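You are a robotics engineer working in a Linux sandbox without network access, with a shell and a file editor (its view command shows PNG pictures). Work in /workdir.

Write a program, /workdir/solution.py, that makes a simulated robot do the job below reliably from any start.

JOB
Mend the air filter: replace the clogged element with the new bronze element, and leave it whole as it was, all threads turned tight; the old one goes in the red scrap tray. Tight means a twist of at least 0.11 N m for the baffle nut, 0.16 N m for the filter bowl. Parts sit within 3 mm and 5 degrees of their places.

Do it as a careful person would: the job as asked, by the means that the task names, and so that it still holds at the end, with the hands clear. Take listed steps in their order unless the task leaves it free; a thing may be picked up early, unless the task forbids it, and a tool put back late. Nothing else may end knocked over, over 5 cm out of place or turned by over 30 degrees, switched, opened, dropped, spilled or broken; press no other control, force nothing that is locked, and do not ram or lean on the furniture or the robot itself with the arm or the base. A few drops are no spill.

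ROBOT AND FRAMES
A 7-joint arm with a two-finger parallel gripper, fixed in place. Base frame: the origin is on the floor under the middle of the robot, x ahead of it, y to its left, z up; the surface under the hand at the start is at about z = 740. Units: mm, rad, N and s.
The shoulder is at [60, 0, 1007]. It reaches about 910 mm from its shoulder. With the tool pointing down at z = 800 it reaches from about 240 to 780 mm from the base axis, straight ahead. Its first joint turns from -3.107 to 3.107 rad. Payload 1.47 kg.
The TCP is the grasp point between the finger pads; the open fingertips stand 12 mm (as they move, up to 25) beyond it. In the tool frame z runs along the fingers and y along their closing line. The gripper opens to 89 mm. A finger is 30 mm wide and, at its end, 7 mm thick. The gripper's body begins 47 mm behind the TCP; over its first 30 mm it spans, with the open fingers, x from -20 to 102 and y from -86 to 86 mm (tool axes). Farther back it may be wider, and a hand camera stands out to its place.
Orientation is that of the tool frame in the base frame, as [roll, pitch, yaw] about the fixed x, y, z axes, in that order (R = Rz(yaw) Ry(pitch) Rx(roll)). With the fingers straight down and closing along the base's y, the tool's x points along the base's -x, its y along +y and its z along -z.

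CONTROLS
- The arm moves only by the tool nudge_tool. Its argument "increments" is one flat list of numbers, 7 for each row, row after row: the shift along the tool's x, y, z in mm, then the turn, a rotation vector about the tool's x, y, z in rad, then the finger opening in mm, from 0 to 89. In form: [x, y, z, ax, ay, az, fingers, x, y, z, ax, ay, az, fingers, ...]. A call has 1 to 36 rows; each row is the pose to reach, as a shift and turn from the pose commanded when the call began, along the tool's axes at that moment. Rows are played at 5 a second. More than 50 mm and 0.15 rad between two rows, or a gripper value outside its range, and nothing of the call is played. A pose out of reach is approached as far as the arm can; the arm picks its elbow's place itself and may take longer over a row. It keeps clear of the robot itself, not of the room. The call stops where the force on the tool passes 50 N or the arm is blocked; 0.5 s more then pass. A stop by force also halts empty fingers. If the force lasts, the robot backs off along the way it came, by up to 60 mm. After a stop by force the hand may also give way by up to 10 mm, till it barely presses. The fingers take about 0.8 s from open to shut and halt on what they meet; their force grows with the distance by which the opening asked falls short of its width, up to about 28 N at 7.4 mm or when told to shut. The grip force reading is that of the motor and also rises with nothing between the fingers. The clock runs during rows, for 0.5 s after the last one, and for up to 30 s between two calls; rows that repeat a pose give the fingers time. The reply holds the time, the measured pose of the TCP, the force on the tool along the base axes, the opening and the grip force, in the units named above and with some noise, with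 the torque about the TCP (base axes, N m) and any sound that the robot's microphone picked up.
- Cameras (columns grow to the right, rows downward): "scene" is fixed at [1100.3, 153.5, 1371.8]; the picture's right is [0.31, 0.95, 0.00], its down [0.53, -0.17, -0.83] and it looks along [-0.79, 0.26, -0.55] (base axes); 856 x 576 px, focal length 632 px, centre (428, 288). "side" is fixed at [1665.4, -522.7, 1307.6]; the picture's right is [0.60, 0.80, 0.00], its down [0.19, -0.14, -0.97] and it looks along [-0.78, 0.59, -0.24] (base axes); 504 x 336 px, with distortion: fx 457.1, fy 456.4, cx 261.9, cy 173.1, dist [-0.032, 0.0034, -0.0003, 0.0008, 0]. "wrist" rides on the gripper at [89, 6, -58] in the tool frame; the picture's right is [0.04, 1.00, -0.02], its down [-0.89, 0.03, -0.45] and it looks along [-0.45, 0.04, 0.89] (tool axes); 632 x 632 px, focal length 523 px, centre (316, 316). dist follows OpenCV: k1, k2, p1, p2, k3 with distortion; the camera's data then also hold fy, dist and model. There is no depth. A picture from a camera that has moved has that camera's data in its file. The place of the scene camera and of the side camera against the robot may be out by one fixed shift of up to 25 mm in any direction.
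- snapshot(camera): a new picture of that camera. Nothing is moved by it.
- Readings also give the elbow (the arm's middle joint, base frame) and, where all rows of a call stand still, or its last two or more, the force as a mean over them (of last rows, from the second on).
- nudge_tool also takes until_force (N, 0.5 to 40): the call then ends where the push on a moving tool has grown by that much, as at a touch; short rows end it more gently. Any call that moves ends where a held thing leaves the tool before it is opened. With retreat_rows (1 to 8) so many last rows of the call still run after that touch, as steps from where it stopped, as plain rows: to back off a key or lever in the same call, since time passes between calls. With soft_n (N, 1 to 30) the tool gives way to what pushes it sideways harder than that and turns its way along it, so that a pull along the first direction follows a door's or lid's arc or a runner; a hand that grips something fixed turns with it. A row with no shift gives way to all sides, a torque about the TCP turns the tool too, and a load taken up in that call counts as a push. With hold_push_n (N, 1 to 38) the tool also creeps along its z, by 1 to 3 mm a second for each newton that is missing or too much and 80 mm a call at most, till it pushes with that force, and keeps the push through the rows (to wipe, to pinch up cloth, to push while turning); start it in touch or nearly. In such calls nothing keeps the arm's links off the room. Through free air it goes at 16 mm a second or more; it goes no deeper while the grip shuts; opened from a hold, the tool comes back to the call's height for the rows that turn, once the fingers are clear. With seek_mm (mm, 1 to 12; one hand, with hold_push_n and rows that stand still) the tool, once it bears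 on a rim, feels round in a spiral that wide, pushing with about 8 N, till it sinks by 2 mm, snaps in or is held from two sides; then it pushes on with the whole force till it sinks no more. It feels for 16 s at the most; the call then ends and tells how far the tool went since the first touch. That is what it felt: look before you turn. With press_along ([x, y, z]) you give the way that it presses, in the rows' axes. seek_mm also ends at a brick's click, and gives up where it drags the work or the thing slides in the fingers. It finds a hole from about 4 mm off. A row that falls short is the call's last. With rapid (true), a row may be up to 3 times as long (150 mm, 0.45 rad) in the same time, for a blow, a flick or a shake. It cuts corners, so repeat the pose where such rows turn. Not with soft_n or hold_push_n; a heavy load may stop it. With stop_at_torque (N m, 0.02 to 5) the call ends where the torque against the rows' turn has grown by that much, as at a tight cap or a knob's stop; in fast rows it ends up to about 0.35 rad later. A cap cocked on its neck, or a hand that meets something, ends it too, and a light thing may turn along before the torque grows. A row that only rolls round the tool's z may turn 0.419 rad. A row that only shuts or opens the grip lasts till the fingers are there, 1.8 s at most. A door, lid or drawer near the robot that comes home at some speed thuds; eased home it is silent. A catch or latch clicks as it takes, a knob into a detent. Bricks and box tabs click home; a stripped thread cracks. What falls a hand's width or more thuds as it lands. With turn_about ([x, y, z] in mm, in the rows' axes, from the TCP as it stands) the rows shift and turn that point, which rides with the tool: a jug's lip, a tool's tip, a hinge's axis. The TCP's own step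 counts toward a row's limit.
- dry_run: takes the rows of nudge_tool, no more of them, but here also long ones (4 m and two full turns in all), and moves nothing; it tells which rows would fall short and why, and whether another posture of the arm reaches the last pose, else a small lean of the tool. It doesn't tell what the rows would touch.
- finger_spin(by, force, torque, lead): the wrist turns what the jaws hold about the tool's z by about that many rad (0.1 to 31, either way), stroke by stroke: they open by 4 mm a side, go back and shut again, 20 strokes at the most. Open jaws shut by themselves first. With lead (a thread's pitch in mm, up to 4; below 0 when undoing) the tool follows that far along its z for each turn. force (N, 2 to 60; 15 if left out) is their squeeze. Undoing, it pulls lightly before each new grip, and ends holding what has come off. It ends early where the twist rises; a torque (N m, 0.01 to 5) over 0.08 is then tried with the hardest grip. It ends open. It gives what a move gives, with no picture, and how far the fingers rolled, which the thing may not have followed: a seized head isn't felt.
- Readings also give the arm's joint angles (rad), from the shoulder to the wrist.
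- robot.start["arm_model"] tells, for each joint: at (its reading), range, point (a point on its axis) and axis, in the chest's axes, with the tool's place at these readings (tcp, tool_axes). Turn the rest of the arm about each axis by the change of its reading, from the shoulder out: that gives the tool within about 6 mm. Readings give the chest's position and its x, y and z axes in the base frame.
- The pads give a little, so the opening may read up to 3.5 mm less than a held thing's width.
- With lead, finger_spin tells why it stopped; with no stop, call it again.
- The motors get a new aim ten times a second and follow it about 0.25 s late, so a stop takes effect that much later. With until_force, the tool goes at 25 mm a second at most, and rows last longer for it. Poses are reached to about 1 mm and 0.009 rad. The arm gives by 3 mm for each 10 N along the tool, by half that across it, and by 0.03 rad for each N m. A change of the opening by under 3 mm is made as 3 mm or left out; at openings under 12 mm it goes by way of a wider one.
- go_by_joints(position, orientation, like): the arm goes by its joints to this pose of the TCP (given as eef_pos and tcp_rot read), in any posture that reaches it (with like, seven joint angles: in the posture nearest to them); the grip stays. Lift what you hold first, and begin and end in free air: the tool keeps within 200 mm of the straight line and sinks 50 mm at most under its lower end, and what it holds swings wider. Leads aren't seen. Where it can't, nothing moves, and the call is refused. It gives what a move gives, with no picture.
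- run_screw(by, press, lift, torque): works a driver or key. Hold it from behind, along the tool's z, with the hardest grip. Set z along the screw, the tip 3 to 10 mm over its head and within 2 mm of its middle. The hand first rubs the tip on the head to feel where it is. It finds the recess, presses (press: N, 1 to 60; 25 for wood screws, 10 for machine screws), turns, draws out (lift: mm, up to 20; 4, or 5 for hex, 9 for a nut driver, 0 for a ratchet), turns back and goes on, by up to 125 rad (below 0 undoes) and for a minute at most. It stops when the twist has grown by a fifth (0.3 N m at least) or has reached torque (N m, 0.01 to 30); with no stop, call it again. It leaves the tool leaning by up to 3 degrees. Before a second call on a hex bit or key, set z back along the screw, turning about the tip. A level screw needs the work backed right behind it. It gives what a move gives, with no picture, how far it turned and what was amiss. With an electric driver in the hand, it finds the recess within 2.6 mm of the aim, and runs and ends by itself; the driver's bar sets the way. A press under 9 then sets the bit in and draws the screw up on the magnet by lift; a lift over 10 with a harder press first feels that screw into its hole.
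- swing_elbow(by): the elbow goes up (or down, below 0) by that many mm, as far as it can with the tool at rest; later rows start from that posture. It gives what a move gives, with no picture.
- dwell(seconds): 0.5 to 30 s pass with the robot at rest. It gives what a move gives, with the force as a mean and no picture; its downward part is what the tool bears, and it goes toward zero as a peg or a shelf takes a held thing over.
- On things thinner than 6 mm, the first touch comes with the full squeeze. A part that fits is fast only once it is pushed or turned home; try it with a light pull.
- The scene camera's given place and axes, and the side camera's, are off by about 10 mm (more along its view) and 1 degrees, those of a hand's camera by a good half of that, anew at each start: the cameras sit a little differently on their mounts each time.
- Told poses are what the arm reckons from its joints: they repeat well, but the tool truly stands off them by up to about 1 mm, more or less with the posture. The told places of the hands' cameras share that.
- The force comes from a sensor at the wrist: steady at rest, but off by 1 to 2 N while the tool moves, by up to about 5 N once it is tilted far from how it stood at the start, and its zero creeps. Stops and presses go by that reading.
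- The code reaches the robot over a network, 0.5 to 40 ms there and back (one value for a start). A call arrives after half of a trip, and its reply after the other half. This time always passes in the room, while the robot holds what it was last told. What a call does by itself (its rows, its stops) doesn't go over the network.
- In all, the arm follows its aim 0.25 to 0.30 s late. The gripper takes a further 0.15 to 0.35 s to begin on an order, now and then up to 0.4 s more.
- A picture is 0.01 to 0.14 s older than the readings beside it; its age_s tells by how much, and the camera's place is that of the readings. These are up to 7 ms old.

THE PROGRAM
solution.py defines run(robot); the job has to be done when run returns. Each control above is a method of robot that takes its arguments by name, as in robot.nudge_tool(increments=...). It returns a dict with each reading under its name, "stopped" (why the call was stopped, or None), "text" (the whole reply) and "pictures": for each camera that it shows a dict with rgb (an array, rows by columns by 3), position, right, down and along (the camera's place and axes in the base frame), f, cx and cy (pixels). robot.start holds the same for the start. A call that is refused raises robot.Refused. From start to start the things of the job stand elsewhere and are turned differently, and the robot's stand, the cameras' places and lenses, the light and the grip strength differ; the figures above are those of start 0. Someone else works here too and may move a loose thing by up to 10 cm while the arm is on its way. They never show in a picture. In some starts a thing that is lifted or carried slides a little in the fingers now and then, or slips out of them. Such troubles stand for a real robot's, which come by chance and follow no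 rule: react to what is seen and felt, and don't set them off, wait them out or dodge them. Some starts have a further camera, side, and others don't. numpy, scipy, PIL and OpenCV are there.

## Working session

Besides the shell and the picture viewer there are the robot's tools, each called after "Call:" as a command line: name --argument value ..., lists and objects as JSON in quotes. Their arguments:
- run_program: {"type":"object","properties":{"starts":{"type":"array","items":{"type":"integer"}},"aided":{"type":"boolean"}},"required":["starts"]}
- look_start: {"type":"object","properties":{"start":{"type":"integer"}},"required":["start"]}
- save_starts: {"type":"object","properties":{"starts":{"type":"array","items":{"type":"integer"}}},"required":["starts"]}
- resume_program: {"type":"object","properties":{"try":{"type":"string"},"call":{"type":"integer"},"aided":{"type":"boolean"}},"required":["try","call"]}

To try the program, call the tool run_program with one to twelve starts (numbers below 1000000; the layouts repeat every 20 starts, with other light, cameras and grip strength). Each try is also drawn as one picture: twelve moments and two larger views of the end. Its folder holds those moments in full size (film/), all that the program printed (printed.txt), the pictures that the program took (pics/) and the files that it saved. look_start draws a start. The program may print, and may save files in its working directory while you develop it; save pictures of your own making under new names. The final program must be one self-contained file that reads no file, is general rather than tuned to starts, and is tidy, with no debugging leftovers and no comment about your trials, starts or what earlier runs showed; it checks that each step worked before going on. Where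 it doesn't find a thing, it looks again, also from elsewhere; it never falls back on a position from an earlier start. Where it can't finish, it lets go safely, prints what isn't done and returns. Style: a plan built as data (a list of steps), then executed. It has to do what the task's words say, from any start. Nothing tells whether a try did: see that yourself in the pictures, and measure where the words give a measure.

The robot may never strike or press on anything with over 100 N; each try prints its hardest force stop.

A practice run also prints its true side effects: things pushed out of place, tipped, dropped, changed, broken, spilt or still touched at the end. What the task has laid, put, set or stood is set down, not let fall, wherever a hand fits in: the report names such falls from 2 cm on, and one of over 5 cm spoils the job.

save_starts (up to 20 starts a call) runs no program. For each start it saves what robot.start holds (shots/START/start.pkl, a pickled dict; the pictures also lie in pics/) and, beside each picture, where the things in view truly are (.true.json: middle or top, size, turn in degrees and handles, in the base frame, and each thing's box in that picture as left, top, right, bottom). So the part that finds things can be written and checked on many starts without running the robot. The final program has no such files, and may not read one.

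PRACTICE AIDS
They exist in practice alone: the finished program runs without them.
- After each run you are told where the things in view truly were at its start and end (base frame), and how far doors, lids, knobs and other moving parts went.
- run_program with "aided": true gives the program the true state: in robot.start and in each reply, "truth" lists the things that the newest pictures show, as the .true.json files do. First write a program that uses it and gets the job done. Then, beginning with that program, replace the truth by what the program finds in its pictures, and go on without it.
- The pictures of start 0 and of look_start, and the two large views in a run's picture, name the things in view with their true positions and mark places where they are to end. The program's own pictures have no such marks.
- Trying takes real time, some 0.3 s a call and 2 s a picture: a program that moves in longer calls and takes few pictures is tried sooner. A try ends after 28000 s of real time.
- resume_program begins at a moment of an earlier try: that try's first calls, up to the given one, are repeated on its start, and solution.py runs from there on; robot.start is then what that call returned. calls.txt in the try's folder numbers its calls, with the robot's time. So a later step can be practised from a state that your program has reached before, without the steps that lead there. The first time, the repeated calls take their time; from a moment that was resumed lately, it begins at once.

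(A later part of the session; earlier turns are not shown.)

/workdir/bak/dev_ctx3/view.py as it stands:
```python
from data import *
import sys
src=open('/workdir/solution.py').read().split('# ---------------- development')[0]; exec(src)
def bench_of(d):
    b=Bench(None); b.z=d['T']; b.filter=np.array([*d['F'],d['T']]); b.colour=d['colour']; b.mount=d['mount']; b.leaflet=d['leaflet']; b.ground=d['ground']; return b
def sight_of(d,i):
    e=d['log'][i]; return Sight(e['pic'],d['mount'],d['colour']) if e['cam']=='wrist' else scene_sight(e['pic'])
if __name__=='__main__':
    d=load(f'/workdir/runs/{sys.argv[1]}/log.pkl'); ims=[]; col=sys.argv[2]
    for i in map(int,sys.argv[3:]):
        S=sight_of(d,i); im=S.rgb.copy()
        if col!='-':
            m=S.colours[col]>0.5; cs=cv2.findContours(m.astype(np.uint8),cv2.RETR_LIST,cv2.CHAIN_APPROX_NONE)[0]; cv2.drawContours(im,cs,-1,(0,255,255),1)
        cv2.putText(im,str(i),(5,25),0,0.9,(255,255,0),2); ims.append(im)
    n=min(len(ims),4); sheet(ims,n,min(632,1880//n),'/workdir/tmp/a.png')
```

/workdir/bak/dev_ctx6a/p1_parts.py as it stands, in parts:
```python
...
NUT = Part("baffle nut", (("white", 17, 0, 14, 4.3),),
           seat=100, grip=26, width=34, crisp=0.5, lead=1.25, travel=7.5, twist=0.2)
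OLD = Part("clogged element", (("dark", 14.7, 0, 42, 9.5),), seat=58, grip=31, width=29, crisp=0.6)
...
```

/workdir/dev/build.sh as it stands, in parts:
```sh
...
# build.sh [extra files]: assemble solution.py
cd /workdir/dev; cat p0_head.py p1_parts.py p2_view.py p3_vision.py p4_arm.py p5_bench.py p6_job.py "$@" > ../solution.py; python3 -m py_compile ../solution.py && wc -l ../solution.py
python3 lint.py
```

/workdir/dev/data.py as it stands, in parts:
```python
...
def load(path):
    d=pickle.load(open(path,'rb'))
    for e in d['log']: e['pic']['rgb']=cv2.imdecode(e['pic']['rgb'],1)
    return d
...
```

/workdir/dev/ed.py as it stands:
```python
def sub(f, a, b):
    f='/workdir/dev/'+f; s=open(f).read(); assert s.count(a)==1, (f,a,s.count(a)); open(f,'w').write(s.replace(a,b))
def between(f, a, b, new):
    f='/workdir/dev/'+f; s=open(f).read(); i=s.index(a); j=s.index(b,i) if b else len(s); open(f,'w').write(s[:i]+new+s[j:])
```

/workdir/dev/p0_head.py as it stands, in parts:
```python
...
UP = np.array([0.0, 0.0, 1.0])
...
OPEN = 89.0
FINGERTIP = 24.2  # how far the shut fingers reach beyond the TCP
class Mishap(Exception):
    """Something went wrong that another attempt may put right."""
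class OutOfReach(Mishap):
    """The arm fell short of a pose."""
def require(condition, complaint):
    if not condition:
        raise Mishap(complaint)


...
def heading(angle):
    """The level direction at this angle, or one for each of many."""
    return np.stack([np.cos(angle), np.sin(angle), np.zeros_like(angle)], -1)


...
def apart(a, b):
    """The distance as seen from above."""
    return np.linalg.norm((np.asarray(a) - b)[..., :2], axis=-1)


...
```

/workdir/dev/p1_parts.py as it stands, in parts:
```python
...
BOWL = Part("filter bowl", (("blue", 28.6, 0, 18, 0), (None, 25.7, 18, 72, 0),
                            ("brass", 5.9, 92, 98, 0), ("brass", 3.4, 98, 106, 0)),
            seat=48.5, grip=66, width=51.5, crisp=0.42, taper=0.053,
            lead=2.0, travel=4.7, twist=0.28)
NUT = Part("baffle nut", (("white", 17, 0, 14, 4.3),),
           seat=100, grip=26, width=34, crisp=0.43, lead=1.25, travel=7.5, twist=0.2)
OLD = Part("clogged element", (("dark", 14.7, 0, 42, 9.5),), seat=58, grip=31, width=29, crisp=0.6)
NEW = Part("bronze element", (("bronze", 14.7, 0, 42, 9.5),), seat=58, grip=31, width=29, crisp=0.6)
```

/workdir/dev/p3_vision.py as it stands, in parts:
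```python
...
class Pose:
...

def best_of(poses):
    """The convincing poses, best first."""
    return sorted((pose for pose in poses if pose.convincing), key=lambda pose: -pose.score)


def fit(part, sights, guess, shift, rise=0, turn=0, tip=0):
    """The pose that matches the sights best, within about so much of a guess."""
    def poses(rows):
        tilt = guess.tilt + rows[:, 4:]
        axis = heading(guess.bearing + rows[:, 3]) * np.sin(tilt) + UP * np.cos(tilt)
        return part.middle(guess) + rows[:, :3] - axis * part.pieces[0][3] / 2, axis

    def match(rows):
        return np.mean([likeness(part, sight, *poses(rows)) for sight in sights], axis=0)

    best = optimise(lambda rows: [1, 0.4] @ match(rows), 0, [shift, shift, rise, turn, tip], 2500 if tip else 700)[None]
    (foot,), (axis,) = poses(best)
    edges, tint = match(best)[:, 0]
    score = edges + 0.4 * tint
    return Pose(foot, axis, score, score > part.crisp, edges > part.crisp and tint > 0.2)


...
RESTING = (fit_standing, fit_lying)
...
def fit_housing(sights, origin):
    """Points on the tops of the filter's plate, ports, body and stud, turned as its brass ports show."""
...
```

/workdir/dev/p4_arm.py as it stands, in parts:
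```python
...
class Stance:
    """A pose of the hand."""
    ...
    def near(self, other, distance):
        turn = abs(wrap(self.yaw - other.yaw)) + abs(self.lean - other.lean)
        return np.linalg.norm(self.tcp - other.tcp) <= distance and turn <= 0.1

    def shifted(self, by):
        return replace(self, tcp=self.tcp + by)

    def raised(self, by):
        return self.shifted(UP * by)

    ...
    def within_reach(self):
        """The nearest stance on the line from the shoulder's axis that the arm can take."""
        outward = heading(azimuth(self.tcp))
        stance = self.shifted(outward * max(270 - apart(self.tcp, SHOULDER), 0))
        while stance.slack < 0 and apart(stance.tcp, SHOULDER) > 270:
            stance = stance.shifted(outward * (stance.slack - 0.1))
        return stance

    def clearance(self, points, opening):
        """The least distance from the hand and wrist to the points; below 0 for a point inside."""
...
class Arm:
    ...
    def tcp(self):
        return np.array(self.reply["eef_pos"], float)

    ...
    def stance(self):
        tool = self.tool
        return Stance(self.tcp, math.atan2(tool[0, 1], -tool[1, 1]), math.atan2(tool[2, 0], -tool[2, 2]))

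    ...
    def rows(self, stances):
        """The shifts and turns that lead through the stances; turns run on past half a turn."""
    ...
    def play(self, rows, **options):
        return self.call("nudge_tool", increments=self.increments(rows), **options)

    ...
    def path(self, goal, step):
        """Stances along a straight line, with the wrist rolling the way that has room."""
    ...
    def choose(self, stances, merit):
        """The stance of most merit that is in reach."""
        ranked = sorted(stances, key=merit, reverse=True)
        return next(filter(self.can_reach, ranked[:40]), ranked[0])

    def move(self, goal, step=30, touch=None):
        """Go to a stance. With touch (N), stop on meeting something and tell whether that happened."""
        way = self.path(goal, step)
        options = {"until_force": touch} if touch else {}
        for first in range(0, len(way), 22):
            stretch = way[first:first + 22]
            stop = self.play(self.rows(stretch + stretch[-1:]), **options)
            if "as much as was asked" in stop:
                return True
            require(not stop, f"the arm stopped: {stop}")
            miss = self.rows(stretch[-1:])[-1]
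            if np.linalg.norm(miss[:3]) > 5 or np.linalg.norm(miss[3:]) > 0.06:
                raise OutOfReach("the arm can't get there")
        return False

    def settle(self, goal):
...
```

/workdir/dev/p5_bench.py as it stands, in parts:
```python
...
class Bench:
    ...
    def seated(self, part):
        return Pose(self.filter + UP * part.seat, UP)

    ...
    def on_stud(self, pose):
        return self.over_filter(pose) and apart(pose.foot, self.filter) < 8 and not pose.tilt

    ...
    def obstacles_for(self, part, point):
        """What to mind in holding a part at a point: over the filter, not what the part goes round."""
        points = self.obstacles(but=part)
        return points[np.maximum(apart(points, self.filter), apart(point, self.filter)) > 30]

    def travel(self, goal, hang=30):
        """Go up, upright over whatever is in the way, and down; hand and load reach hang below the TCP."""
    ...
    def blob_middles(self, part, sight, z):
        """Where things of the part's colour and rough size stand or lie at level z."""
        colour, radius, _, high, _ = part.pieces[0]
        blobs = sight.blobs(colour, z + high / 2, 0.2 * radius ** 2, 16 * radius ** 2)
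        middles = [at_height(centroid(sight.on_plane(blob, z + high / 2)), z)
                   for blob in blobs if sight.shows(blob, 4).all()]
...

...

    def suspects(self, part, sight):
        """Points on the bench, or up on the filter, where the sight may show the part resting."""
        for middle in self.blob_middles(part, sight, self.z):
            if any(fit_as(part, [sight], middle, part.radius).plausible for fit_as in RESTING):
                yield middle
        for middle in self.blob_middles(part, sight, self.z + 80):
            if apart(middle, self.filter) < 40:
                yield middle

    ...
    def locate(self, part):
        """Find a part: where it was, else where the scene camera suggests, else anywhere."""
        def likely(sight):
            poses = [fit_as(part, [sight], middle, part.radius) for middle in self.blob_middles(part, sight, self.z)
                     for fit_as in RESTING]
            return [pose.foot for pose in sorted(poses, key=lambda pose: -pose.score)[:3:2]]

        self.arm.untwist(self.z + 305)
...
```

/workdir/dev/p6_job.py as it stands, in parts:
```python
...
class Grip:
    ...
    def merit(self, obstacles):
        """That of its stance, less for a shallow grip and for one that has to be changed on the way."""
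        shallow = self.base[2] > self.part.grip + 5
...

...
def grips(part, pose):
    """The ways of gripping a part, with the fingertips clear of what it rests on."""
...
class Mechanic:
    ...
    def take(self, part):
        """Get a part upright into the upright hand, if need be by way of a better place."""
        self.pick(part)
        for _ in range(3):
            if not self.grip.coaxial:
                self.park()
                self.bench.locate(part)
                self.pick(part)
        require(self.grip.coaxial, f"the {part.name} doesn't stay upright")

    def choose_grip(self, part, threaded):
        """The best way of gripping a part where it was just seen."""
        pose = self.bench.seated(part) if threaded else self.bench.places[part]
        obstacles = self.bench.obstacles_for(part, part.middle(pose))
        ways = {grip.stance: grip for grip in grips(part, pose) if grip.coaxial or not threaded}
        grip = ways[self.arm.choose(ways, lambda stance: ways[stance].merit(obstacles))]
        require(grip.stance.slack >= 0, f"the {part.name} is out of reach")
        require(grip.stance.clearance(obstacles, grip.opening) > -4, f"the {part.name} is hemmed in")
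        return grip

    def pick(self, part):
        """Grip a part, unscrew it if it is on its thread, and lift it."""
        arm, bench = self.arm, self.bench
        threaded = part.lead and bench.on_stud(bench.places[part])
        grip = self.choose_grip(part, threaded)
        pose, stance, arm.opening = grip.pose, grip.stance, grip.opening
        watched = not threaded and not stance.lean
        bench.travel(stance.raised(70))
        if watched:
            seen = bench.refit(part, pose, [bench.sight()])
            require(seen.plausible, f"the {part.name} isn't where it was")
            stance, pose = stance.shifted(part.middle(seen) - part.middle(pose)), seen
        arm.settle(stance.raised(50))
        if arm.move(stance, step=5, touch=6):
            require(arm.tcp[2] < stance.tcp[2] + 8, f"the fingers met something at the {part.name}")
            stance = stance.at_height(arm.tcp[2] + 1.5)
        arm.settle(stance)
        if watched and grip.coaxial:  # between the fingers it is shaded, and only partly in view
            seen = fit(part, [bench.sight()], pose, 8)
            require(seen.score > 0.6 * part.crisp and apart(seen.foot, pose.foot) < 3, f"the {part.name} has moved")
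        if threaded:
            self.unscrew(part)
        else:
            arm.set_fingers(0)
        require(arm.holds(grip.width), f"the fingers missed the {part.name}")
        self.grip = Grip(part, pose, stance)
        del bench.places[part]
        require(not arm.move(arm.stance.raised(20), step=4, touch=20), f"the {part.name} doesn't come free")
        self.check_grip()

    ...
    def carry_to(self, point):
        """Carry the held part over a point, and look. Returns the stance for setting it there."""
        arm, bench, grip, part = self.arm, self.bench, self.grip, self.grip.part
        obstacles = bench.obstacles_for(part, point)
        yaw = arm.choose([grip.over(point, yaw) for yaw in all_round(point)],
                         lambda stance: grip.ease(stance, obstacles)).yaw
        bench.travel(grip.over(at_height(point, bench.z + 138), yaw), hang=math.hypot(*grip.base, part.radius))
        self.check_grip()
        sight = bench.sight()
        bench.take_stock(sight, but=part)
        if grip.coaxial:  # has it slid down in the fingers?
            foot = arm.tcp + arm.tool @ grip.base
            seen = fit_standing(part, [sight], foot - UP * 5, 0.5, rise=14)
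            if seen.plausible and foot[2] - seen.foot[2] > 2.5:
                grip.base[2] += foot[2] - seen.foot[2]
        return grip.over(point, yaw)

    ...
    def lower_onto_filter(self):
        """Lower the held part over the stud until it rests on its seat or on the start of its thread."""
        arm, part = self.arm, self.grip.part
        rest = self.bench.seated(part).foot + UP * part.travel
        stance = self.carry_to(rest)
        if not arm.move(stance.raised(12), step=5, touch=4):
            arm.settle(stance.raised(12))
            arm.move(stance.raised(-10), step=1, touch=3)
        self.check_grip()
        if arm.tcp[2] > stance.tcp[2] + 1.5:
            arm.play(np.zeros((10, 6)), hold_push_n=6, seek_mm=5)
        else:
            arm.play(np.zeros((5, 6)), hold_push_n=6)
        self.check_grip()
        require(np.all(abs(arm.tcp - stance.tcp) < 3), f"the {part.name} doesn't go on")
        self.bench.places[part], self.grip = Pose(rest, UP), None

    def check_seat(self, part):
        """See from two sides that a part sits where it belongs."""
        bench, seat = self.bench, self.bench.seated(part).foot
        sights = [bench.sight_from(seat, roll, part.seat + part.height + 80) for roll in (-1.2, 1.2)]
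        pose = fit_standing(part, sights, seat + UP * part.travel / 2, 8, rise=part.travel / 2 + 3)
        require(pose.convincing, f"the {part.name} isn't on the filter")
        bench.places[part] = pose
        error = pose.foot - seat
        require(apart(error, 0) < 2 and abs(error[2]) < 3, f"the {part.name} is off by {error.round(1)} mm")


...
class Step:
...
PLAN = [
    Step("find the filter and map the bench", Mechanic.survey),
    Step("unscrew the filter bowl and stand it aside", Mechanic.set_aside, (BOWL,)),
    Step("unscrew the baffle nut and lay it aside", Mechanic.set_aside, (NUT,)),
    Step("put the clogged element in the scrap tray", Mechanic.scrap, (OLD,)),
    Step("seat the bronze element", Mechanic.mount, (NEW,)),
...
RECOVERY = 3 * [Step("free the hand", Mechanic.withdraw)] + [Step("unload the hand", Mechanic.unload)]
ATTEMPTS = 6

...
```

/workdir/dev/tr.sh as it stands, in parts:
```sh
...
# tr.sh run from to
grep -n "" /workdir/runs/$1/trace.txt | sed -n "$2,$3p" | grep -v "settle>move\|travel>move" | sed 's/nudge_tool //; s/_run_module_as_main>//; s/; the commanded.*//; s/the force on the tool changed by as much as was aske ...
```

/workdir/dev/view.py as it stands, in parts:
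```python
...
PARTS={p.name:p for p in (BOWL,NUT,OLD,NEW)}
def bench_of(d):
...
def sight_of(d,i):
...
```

```bash
cd /workdir; grep -n "picture\|left the tool" runs/036_start223/trace.txt | tail -22 | cut -c1-150; python3 dev/view.py 036_start223 - 55 56 57 58
```

```text
362:   picture 42 wrist mount>take>pick
374:   picture 43 wrist park>set_down>carry_to
385:   picture 44 wrist mount>take>locate
391:   picture 45 wrist mount>take>pick
397:   picture 46 wrist mount>take>pick
404:   picture 47 wrist mount>lower_onto_filter>carry_to
428:   picture 48 wrist mount>check_seat
433:   picture 49 wrist mount>check_seat
439:   picture 50 wrist mount>set_aside>locate
445:   picture 51 wrist mount>take>pick
450:   picture 52 wrist mount>take>pick
455:934.3 nudge_tool carry_to>travel>move  [-10.1 471.8 206.3] w 40.9 0.6 F [-1.1, -0.4, -0.4] Tz 0.0 j [ 1.4  0.   0.3 -0.   1.1  0.1] ln0.0  stopped
461:   picture 53 wrist mount>set_aside>locate
465:   picture 54 wrist mount>set_aside>locate
468:   picture 55 scene set_aside>locate>scene_hints
475:   picture 56 wrist mount>set_aside>locate
482:   picture 57 wrist set_aside>locate>examine
487:   picture 58 wrist set_aside>locate>examine
495:   picture 59 wrist mount>set_aside>locate
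499:   picture 60 wrist mount>set_aside>locate
503:   picture 61 wrist mount>set_aside>locate
508:   picture 62 wrist mount>set_aside>locate
```

View /workdir/tmp/a.png

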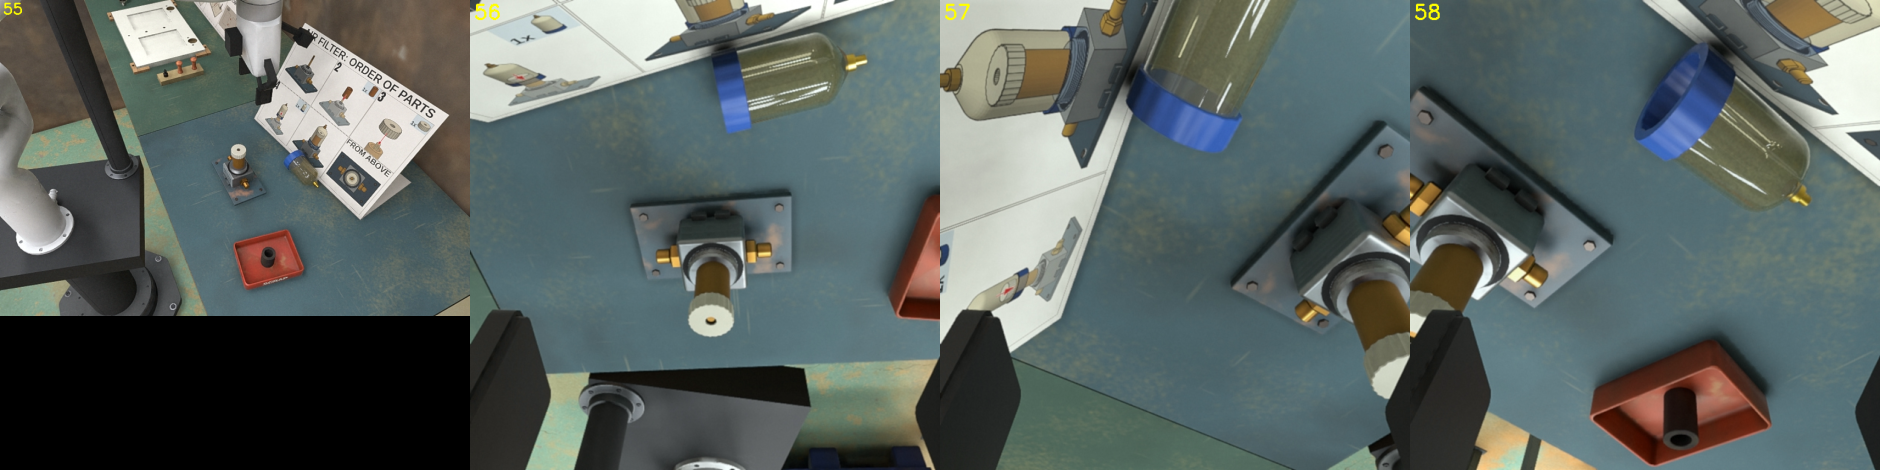

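```bash
cd /workdir && grep -n STEP runs/036_start216/trace.txt | sed -n 7,14p;  n=$(grep -n "STEP free" runs/036_start216/trace.txt | sed -n 3p | cut -d: -f1); sed -n "$((n-14)),$((n+8))p" runs/036_start216/trace.txt | sed 's/nudge_tool //; s/; the commanded.*//' | cut -c1-190; echo; grep -n "" runs/036_start223/trace.txt | sed -n 325,385p | grep -v "take_stock\|settle>move\|travel>move\|swing" | sed 's/nudge_tool //; s/; the commanded.*//' | cut -c1-190
```

```text
327:   picture 37 wrist set_aside>locate>examine
331:   picture 38 wrist set_aside>locate>examine
332:   fit ['best_of', 'fit_standing'] baffle nut 2 [ -6.6 430.6 735.3] tilt 0 score 0.38 0 err [-80.6   6.6  -8.7] 0
333:   fit ['best_of', 'fit_lying'] baffle nut 2 [-15.6 453.6 769.5] tilt 90 score 0.59 2 err [-87.3  23.   18.5] 0
339:632.8 take>pick>move {'until_force': 6} [ -4.9 422.5  67. ] w 46.8 0.1 F [-1.0, -1.1, 1.2] Tz -0.0 j [ 1.6  0.   0.2  0.2  0.2 -0.4] ln0.3  stopped in row 6: the force on the tool change
340:634.6 withdraw>let_go>move  [ -4.5 422.9 137.1] w 46.8 0.0 F [-0.8, -0.3, -0.1] Tz 0.0 j [ 1.5 -0.2  0.2  0.2  0.4 -0.4] ln0.3  
345:   picture 39 wrist mount>set_aside>locate
347:   fit ['best_of', 'refit'] baffle nut 1 [-16.3 447.7 769.5] tilt 90 score 0.39 0 err [-89.3  16.7  18.5] 0
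348:   fit ['refit', 'fit_standing'] baffle nut 1 [-17.7 482.7 845.4] tilt 0 score 0.41 0 err [-91.7  58.7 101.4] 0
349:   fit ['suspects', 'fit_standing'] baffle nut 1 [ 39.3 474.8 744.1] tilt 0 score 0.44 1 err [-34.7  50.8   0.1] 0
352:   picture 40 wrist set_aside>locate>examine
355:   picture 41 wrist set_aside>locate>examine
356:   fit ['best_of', 'fit_standing'] baffle nut 2 [ 37.5 472.5 749.5] tilt 0 score 0.33 0 err [-36.5  48.5   5.5] 0
357:   fit ['best_of', 'fit_lying'] baffle nut 2 [ 57.2 467.3 769.3] tilt 90 score 0.42 0 err [-23.6  41.7  18.3] 0
358:   fit ['examine', 'fit_lying'] baffle nut 2 [ 75.8 421.9 743.8] tilt 10 score 1.02 2 err [ 1.  -1.2 -0.3] 0
362:   picture 42 wrist mount>take>pick
363:   fit ['pick', 'refit'] baffle nut 1 [ 75.9 422.6 743.8] tilt 10 score 0.93 2 err [ 0.8 -0.9 -0.3] 0
365:662.5 take>pick>move {'until_force': 6} [ 76.4 420.   24.6] w 46.5 0.1 F [-1.0, -0.1, 0.0] Tz 0.0 j [ 1.3  0.2  0.2 -0.1  0.5  2.5] ln-0.0  
368:665.9 take>pick>set_fingers  [ 77.4 420.   25.4] w 34.7 27.4 F [-0.8, -0.3, 0.2] Tz 0.0 j [ 1.3  0.2  0.2 -0.1  0.5  2.5] ln-0.0  
369:667.6 take>pick>move {'until_force': 20} [ 77.3 419.6  45.1] w 34.7 28.0 F [-0.7, -0.3, -0.4] Tz 0.0 j [ 1.3  0.2  0.2 -0.1  0.5  2.5] ln-0.0  
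374:   picture 43 wrist park>set_down>carry_to
375:   in hand baffle nut [-1.1  0.3  0.1] tilt 9 t 673.2
377:678.9 park>set_down>move {'until_force': 5} [ 74.1 361.9  55.2] w 34.7 28.1 F [-0.9, -0.2, -0.2] Tz 0.0 j [ 1.4 -0.   0.1  0.3  0.5  1.6] ln-0.1  
378:683.7 park>set_down>move {'until_force': 3} [ 73.7 362.2  26.9] w 34.7 28.3 F [-1.3, -0.2, 0.3] Tz 0.0 j [1.4 0.1 0.1 0.4 0.4 1.5] ln-0.1  stopped in row 21: the force on the tool change
379:685.1 set_down>let_go>set_fingers  [ 73.7 362.2  26.8] w 54.9 0.1 F [-1.1, -0.1, -0.1] Tz 0.0 j [1.4 0.1 0.1 0.4 0.4 1.5] ln-0.1  
380:686.8 set_down>let_go>move  [ 73.6 362.4  97. ] w 54.9 0.1 F [-1.0, -0.3, -0.2] Tz 0.0 j [ 1.3 -0.2  0.1  0.3  0.7  1.6] ln-0.1  
385:   picture 44 wrist mount>take>locatesed: invalid option -- '1'
Usage: sed [OPTION]... {script-only-if-no-other-script} [input-file]...

  -n, --quiet, --silent
                 suppress automatic printing of pattern space
      --debug
                 annotate program execution
  -e script, --expression=script
                 add the script to the commands to be executed
  -f script-file, --file=script-file
                 add the contents of script-file to the commands to be executed
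  --follow-symlinks
                 follow symlinks when processing in place
  -i[SUFFIX], --in-place[=SUFFIX]
                 edit files in place (makes backup if SUFFIX supplied)
  -l N, --line-length=N
                 specify the desired line-wrap length for the 'l' command
  --posix
                 disable all GNU extensions.
  -E, -r, --regexp-extended
                 use extended regular expressions in the script
                 (for portability use POSIX -E).
  -s, --separate
                 consider files as separate rather than as a single,
                 continuous long stream.
      --sandbox
                 operate in sandbox mode (disable e/r/w commands).
  -u, --unbuffered
                 load minimal amounts of data from the input files and flush
                 the output buffers more often
  -z, --null-data
                 separate lines by NUL characters
      --help     display this help and exit
      --version  output version information and exit

If no -e, --expression, -f, or --file option is given, then the first
non-option argument is taken as the sed script to interpret.  All
remaining arguments are names of input files; if no input files are
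specified, then the standard input is read.

GNU sed home page: <https://www.gnu.org/software/sed/>.
General help using GNU software: <https://www.gnu.org/gethelp/>.
```

```bash
cd /workdir && n=$(grep -n "withdraw>let_go>move\|withdraw>park" runs/036_start216/trace.txt | sed -n 2p | cut -d: -f1); grep -n "" runs/036_start216/trace.txt | sed -n "$((n)),$((n+75))p" | grep -v "take_stock\|suspects\|picture"| sed 's/nudge_tool //; s/; the commanded.*//; s/F \[.*\] Tz [-0-9.]* //' | cut -c1-160; python3 dev/view.py 036_start223 white 36 37 38
```

```text
216:429.4 withdraw>let_go>move  [506.4 467.7 220.7] w 20.0 0.1 j [ 0.7  0.7  0.2 -0.2  1.4  0.2] ln-0.0  
217:430.6 locate>travel>move  [527.3 489.1 220.9] w 88.7 0.1 j [ 0.7  0.8  0.2 -0.2  1.5  0.1] ln0.0  
218:431.5 travel>settle>move  [527.8 488.8 215.3] w 88.7 0.1 j [ 0.7  0.8  0.2 -0.2  1.5  0.1] ln0.0  
222:   fit ['best_of', 'refit'] bronze element 1 [510.7 467.3 742.5] tilt 0 score 1.12 2 err [ 0.7 -0.7 -0.5] 0
223:   fit ['refit', 'fit_standing'] bronze element 1 [112.7 461.7 800.5] tilt 0 score 0.00 0 err [-397.3   -6.3   57.5] 0
224:433.7 pick>travel>move  [510.9 467.6 214.9] w 52.7 0.1 j [ 0.7  0.7  0.2 -0.2  1.3  0.2] ln0.0  
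225:435.3 travel>settle>move  [510.2 467.1 101. ] w 52.7 0.1 j [ 0.6  0.8  0.2 -0.2  1.1  0.2] ln0.0  
227:   fit ['pick', 'refit'] bronze element 1 [510.7 467.9 742.5] tilt 0 score 1.14 2 err [ 0.7 -0.1 -0.5] 0
228:436.4 pick>settle>move  [510.7 467.9  81.1] w 52.7 0.1 j [ 0.6  0.8  0.2 -0.2  1.   0.2] ln-0.0  
229:439.4 take>pick>move {'until_force': 6} [510.6 468.2  31. ] w 52.7 0.1 j [ 0.7  0.8  0.2 -0.2  0.9  0.2] ln0.0  
230:440.3 pick>settle>move  [510.6 468.2  31.2] w 52.7 0.0 j [ 0.7  0.8  0.2 -0.2  0.9  0.2] ln0.0  
232:   fit ['take', 'pick'] bronze element 1 [511.1 468.2 742.5] tilt 0 score 1.12 2 err [ 1.1  0.2 -0.5] 0
233:441.9 take>pick>set_fingers  [510.8 467.8  31.3] w 28.4 27.7 j [ 0.7  0.9  0.2 -0.2  0.9  0.2] ln-0.0  
234:443.6 take>pick>move {'until_force': 20} [510.9 468.3  51. ] w 28.4 28.1 j [ 0.6  0.8  0.2 -0.2  1.   0.2] ln-0.0  
235:445.2 carry_to>travel>move  [510.9 467.5 169.1] w 28.4 28.6 j [ 0.6  0.7  0.2 -0.2  1.2  0.2] ln-0.0  
236:448.8 carry_to>travel>move  [110.6 465.  167.8] w 28.4 28.3 j [ 0.9  0.1  0.6 -0.1  0.9  0.1] ln0.0  
237:449.6 swing_elbow carry_to>travel>raise_elbow {'by': 200} [111.  465.  167.8] w 28.4 27.8 j [ 0.9  0.1  0.6 -0.1  0.9  0.1] ln0.0  
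238:450.6 travel>settle>move  [111.1 464.8 169.7] w 28.4 27.5 j [ 0.9  0.1  0.6 -0.   0.9  0.1] ln0.0  
240:   in hand bronze element [-0.8  0.1  0.2] tilt 0 t 450.6
243:   fit ['carry_to', 'fit_standing'] bronze element 1 [111.  464.2 880.4] tilt 0 score 1.12 2 err [-0.   0.2 -0.6] 0
244:454.6 mount>lower_onto_filter>move {'until_force': 4} [111.2 464.2 100.6] w 28.4 28.1 j [ 0.9  0.2  0.6 -0.2  0.8  0.2] ln0.0  
245:455.5 lower_onto_filter>settle>move  [111.2 464.3 100.8] w 28.4 27.9 j [ 0.9  0.2  0.6 -0.2  0.8  0.2] ln0.0  
246:458.5 mount>lower_onto_filter>move {'until_force': 3} [111.  465.3  90.7] w 28.4 27.7 j [ 0.9  0.2  0.6 -0.2  0.7  0.2] ln-0.0  stopped in row 12: the force
247:475.7 mount>lower_onto_filter {'hold_push_n': 6, 'seek_mm': 5} [112.  465.3  89.4] w 28.4 27.8 j [ 0.9  0.2  0.6 -0.2  0.7  0.2] ln-0.0  
248:      mean force: [-1.02, 0.09, 4.57] | the tool went since the first touch: [1.0, 0.0, -0.1]
249:477.4 mount>let_go>set_fingers  [112.  465.2  89.4] w 48.1 0.1 j [ 0.9  0.2  0.6 -0.2  0.7  0.2] ln-0.0  
250:479.2 mount>let_go>move  [113.8 461.7 154.1] w 48.1 0.1 j [ 0.9  0.1  0.6 -0.1  0.9  0.2] ln-0.0  
251:481.0 withdraw>let_go>move  [114.3 461.6 224.2] w 48.1 0.0 j [ 0.8 -0.   0.6  0.   1.1  0.1] ln-0.0  
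252:482.7 locate>travel>move  [114.4 494.9 224. ] w 88.7 0.1 j [ 0.9  0.1  0.6 -0.1  1.1  0.1] ln-0.0  
253:483.5 swing_elbow locate>travel>raise_elbow {'by': 200} [114.4 494.9 224.1] w 88.7 0.1 j [ 0.9  0.1  0.6 -0.1  1.1  0.1] ln-0.0  
254:484.5 travel>settle>move  [113.9 494.1 215. ] w 88.7 0.2 j [ 0.9  0.1  0.6 -0.1  1.1  0.1] ln-0.0  
258:   fit ['refit', 'fit_standing'] bronze element 1 [111.8 464.2 800.5] tilt 0 score 1.19 2 err [ 0.8  0.2 -0.5] 0
259:   fit ['refit', 'fit_standing'] bronze element 1 [111.8 464.2 800.5] tilt 0 score 1.19 2 err [ 0.8  0.2 -0.5] 0
260:486.7 pick>travel>move  [112.2 464.2 214.7] w 52.7 0.0 j [ 0.8  0.   0.6 -0.   1.1  0.1] ln-0.0  
261:487.6 swing_elbow pick>travel>raise_elbow {'by': 200} [112.2 464.2 214.7] w 52.7 0.0 j [ 0.8  0.   0.6 -0.   1.1  0.1] ln-0.0  
262:488.7 travel>settle>move  [111.4 463.4 159.5] w 52.7 0.1 j [ 0.8  0.1  0.6 -0.1  0.9  0.1] ln-0.0  
263:489.7 travel>settle>move  [112.3 464.5 158.5] w 52.7 0.0 j [ 0.8  0.1  0.6 -0.1  0.9  0.1] ln-0.0  
265:   fit ['refit', 'fit_standing'] bronze element 1 [111.8 464.3 800.5] tilt 0 score 1.16 2 err [ 0.8  0.3 -0.5] 0
266:490.8 pick>settle>move  [111.7 464.7 139.5] w 52.7 0.0 j [ 0.9  0.1  0.6 -0.1  0.9  0.2] ln-0.0  
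267:493.8 set_aside>pick>move {'until_force': 6} [111.7 464.1  89. ] w 52.7 0.0 j [ 0.9  0.2  0.6 -0.2  0.7  0.2] ln0.0  
268:494.7 pick>settle>move  [111.7 464.1  89.2] w 52.7 0.1 j [ 0.9  0.2  0.6 -0.2  0.7  0.2] ln0.0  
270:   fit ['set_aside', 'pick'] bronze element 1 [111.7 464.7 800.5] tilt 0 score 1.17 2 err [ 0.7  0.7 -0.5] 0
271:496.8 set_aside>pick>set_fingers  [111.5 464.2  89.2] w 28.4 28.1 j [ 0.9  0.2  0.6 -0.2  0.7  0.2] ln0.0  
272:498.6 set_aside>pick>move {'until_force': 20} [111.6 464.5 108.9] w 28.4 28.2 j [ 0.9  0.2  0.6 -0.1  0.8  0.2] ln0.0  
273:500.2 carry_to>travel>move  [111.6 464.4 169.6] w 28.4 28.3 j [ 0.8  0.1  0.6 -0.   0.9  0.1] ln0.0  
274:502.8 carry_to>travel>move  [ 49.2 594.2 168. ] w 28.4 27.5 j [ 1.   0.6  0.7 -0.4  1.2 -0.6] ln-0.0  
275:503.8 swing_elbow carry_to>travel>raise_elbow {'by': 200} [ 49.4 594.1 168. ] w 28.4 27.4 j [ 1.1  0.5  0.6 -0.3  1.1 -0.7] ln-0.0  
276:504.8 travel>settle>move  [ 48.9 593.2 169. ] w 0.0 23.0 j [ 1.1  0.5  0.6 -0.3  1.1 -0.7] ln-0.0  stopped in row 2: the held thing left the tool
277:506.1 withdraw>let_go>set_fingers  [ 48.9 593.2 169. ] w 20.0 0.1 j [ 1.1  0.5  0.6 -0.3  1.1 -0.7] ln-0.0  
278:507.9 withdraw>let_go>move  [ 49.1 593.1 239.3] w 20.0 0.1 j [ 1.1  0.5  0.6 -0.3  1.3 -0.7] ln-0.0  
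279:510.0 locate>travel>move  [ 48.2 623.9 238. ] w 88.7 0.1 j [ 1.3  0.6  0.4 -0.2  1.4  0.1] ln-0.0  
280:510.9 swing_elbow locate>travel>raise_elbow {'by': 200} [ 48.2 623.9 239.1] w 88.7 0.0 j [ 1.3  0.6  0.4 -0.2  1.4  0.1] ln-0.0  
281:511.9 travel>settle>move  [ 48.5 622.9 214.8] w 88.7 0.2 j [ 1.3  0.6  0.4 -0.2  1.3  0.1] ln0.0  
285:   fit ['best_of', 'refit'] bronze element 1 [ 52.7 594.9 742.5] tilt 0 score 1.12 2 err [ 0.7 -0.1 -0.5] 0
286:   fit ['refit', 'fit_standing'] bronze element 1 [116.9 469.1 800.5] tilt 0 score 0.32 0 err [  64.9 -125.9   57.5] 0
287:514.8 pick>travel>move  [ 52.7 594.8 214.4] w 52.7 0.1 j [ 1.1  0.5  0.6 -0.3  1.2 -0.7] ln0.0  
288:515.8 swing_elbow pick>travel>raise_elbow {'by': 200} [ 52.8 594.9 214.6] w 52.7 0.2 j [ 1.3  0.5  0.3 -0.2  1.2 -0.8] ln0.0  
289:517.4 travel>settle>move  [ 53.1 594.  101.2] w 52.7 0.1 j [ 1.3  0.6  0.3 -0.2  1.  -0.8] ln-0.0  
290:518.3 travel>settle>move  [ 52.9 595.5 101.1] w 52.7 0.1 j [ 1.3  0.6  0.3 -0.2  1.  -0.8] ln-0.0  
```

View /workdir/tmp/a.png

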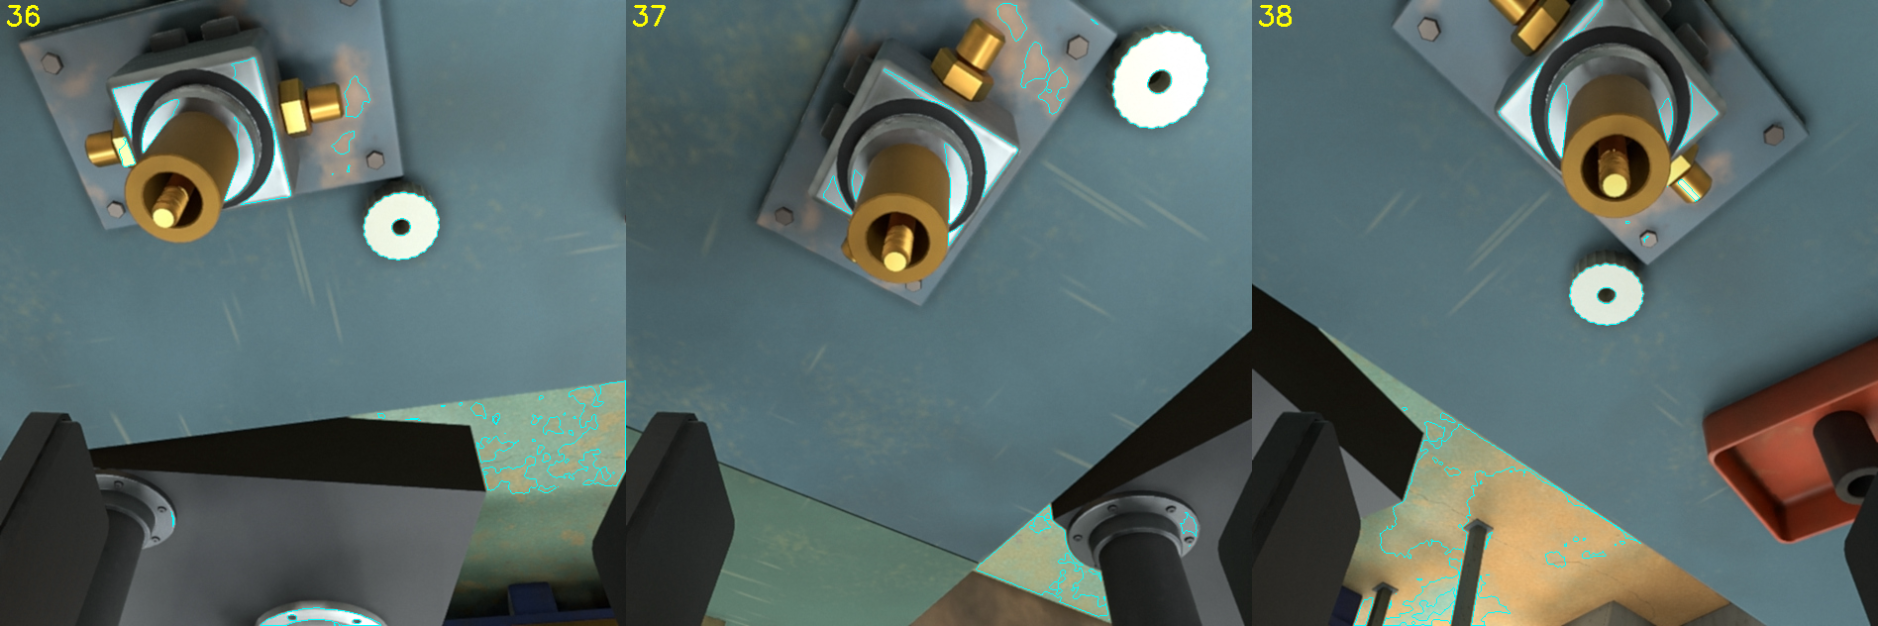

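```bash
cd /workdir/dev && grep -h -B4 "fit \['carry_to', 'fit_standing'\] filter bowl.*score 0.[0-5]" ../runs/0{26,27,35,36}*/trace.txt | grep -v take_stock | grep "in hand\|carry_to', 'fit" | cut -c1-150; python3 - <<'EOF'
from ed import *
sub('p1_parts.py','width=34, crisp=0.43,','width=34, crisp=0.5,')
sub('p3_vision.py','score, score > part.crisp, edges','score, score > 0.88 * part.crisp, edges')
sub('p5_bench.py','''        for middle in self.blob_middles(part, sight, self.z):
            if any(fit_as(part, [sight], middle, part.radius).plausible for fit_as in RESTING):
                yield middle
''','''        for pose, middle in self.resting(part, sight):
            if pose.plausible:
                yield middle
''')
sub('p5_bench.py','''    def suspects(self, part, sight):''','''    def resting(self, part, sight):
        """How the part would rest on the bench at each blob of its colour, and where; best match first."""
        found = [(max((fit_as(part, [sight], middle, part.radius) for fit_as in RESTING), key=score_of), middle)
                 for middle in self.blob_middles(part, sight, self.z)]
        return sorted(found, key=lambda pair: -pair[0].score)

    def suspects(self, part, sight):''')
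sub('p5_bench.py','''            poses = [fit_as(part, [sight], middle, part.radius) for middle in self.blob_middles(part, sight, self.z)
                     for fit_as in RESTING]
            return [pose.foot for pose in sorted(poses, key=lambda pose: -pose.score)[:3:2]]
''','''            return [middle for _, middle in self.resting(part, sight)[:2]]
''')
sub('p3_vision.py','''def best_of(poses):
    """The convincing poses, best first."""
    return sorted((pose for pose in poses if pose.convincing), key=lambda pose: -pose.score)
''','''def score_of(pose):
    return pose.score


def best_of(poses):
    """The convincing poses, best first."""
    return sorted((pose for pose in poses if pose.convincing), key=score_of, reverse=True)
''')
sub('p4_arm.py','''            miss = self.rows(stretch[-1:])[-1]
            if np.linalg.norm(miss[:3]) > 5 or np.linalg.norm(miss[3:]) > 0.06:
                raise OutOfReach("the arm can't get there")
        return False
''','''            self.check_at(stretch[-1], 15)
        return False
''')
sub('p4_arm.py','''        for _ in range(3):
            self.move(goal)
            if np.linalg.norm(self.tcp - goal.within_reach().tcp) < 0.8:
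                break
''','''        for _ in range(3):
            self.move(goal)
            if self.stance.near(goal.within_reach(), 0.8):
                break
        self.check_at(goal.within_reach(), 5)

    def check_at(self, stance, distance):
        if not self.stance.near(stance, distance):
            raise OutOfReach("the arm can't get there")
''')
sub('p6_job.py','if arm.tcp[2] > stance.tcp[2] + 1.5:','if part.lead and arm.tcp[2] > stance.tcp[2] + 1.5:')
sub('p6_job.py','require(pose.convincing, f"the {part.name} isn\'t on the filter")','require(pose.plausible, f"the {part.name} isn\'t on the filter")')
sub('p6_job.py','foot - UP * 5, 0.5, rise=14)','foot - UP * 13, 0.5, rise=18)')
sub('p6_job.py','ATTEMPTS = 6','ATTEMPTS = 10')
between('p6_job.py','    def choose_grip(','    def pick(','''    def choose_grip(self, part, threaded):
        """The best way of gripping a part that was just seen; one that is hemmed in is eased out first."""
        bench = self.bench
        for _ in range(6):
            pose = bench.seated(part) if threaded else bench.places[part]
            obstacles = bench.obstacles_for(part, part.middle(pose))
            ways = {grip.stance: grip for grip in grips(part, pose) if grip.coaxial or not threaded}
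            grip = ways[self.arm.choose(ways, lambda stance: ways[stance].merit(obstacles))]
            require(grip.stance.slack >= 0, f"the {part.name} is out of reach")
            if grip.stance.clearance(obstacles, grip.opening) > -4:
                return grip
            require(not bench.on_stud(pose), "there is no room round the filter")
            self.ease_out(part, pose, obstacles)
            bench.locate(part)
        raise Mishap(f"the {part.name} is hemmed in")

    def ease_out(self, part, pose, obstacles):
        """Roll or slide a part toward open bench, under a light touch of the shut fingers."""
        arm, middle = self.arm, pose.foot + pose.axis * part.height / 2
        sides = heading(pose.bearing + math.pi / 2 * np.array([1, 3] if pose.tilt > 0.9 else [0, 1, 2, 3]))
        way = max(sides, key=lambda side: np.linalg.norm(obstacles - middle - 25 * side, axis=1).min())
        top = middle + UP * (part.radius * math.sin(pose.tilt) + part.height / 2 * abs(pose.axis[2]))
        stances = [Stance(top + UP * FINGERTIP, math.atan2(way[1], way[0]) + turn, lean)
                   for turn in (0, math.pi) for lean in (0, 0.3, -0.3)]
        stance, arm.opening = arm.choose(stances, lambda s: s.merit(obstacles, 0) - 40 * abs(s.lean)), 0
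        self.bench.travel(stance.raised(40))
        arm.move(stance.raised(-10), step=1.5, touch=2)
        require(abs(arm.tcp[2] - stance.tcp[2]) < 9, f"the {part.name} is hemmed in")
        arm.play(arm.rows(arm.path(arm.stance.shifted(45 * way), 2.5)), hold_push_n=3)
        arm.move(arm.stance.raised(60), step=10)
        arm.opening = OPEN

''')
EOF
cat ed.py; grep -n "def pick" p6_job.py
cat > mkresume.py <<'EOF'
# mkresume.py RUN first_step_index [time]: writes dev/res.py, a harness that restores the bench and runs the plan from a step on
from view import *
import base64, pickle
d=load(f'/workdir/runs/{sys.argv[1]}/log.pkl'); b=bench_of(d); t=float(sys.argv[3])
S=[sight_of(d,i) for i,e in enumerate(d['log']) if e['tag'].endswith('survey')][-7:]
housing=fit_housing(S,b.filter)
known=[e for e in d['log'] if e['time']<=t][-1]['known']
places={n:[*known[n]['centre'][:2],d['T']+(PARTS[n].seat if apart(known[n]['centre'],b.filter)<5 else 0)] for n in PARTS if n in known}
st={k:np.asarray(v).round(5).tolist() for k,v in dict(filter=b.filter,colour=b.colour,mount=b.mount,leaflet=b.leaflet,ground=b.ground,tray=b.tray,housing=housing).items()}
open('/workdir/dev/res.py','w').write(f'''
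def _restore(self):
    b = self.bench; b.z = {float(b.z)}
    for k, v in {st}.items(): setattr(b, k, np.array(v))
    b.places = {{p: Pose(np.array({ {k:[float(x) for x in v] for k,v in places.items()} }[p.name]), UP) for p in (BOWL, NUT, OLD, NEW)}}
PLAN[:{sys.argv[2]}] = [Step('restore', _restore)]
''')
EOF
python3 mkresume.py 036_start223 6 970 && ./build.sh debug.py res.py; tail -3 ../runs/036_start223/calls.txt
```

```text
def sub(f, a, b):
    f='/workdir/dev/'+f; s=open(f).read(); assert s.count(a)==1, (f,a,s.count(a)); open(f,'w').write(s.replace(a,b))
def between(f, a, b, new):
    f='/workdir/dev/'+f; s=open(f).read(); i=s.index(a); j=s.index(b,i) if b else len(s); open(f,'w').write(s[:i]+new+s[j:])
162:    def pick(self, part):
1354 ../solution.py
404 972.7 s nudge_tool
405 972.8 s snapshot
406 973.2 s dry_run
```

Call:
resume_program --try "036_start223" --call 404 --aided true

```text
start 223: the program ran to its end; ended at 1214 s after 110 calls; force stops 0; side effects: none; picture: runs/037_start223/film.png
truly, at the start (base frame, mm): bronze element middle [23.0, 556.0, 765.0], turned 81.0 degrees; baffle nut middle [-11.0, 471.0, 851.0], turned 15.0 degrees; filter bowl middle [-11.0, 471.0, 846.0], turned -80.0 degrees; clogged element middle [-11.0, 471.0, 823.0], turned 15.0 degrees; red scrap tray top [226.0, 494.0, 748.0], turned 96.0 degrees
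truly, at the end (base frame, mm): bronze element middle [-11.0, 471.0, 823.0], turned 121.0 degrees; baffle nut middle [-11.0, 471.0, 851.0], turned 126.0 degrees; filter bowl middle [-11.0, 471.0, 845.0], turned 130.0 degrees; clogged element middle [226.0, 494.0, 769.0], turned -20.0 degrees; red scrap tray top [226.0, 494.0, 748.0], turned 96.0 degrees; scrap tray middle [226.0, 494.0, 759.0], turned 96.0 degrees; filter leaflet middle [-69.0, 734.0, 876.0], turned 25.0 degrees
MOVED filter bowl [ 18. 639. 771.] [ 32. 607. 771.] tilt 93 t 1020.8 tcp [-34.5 649.2 959.7]
The filter is mended.
filter err [ -29.1 -168.1] z err -57.9 time 1213.7 pics 15
```

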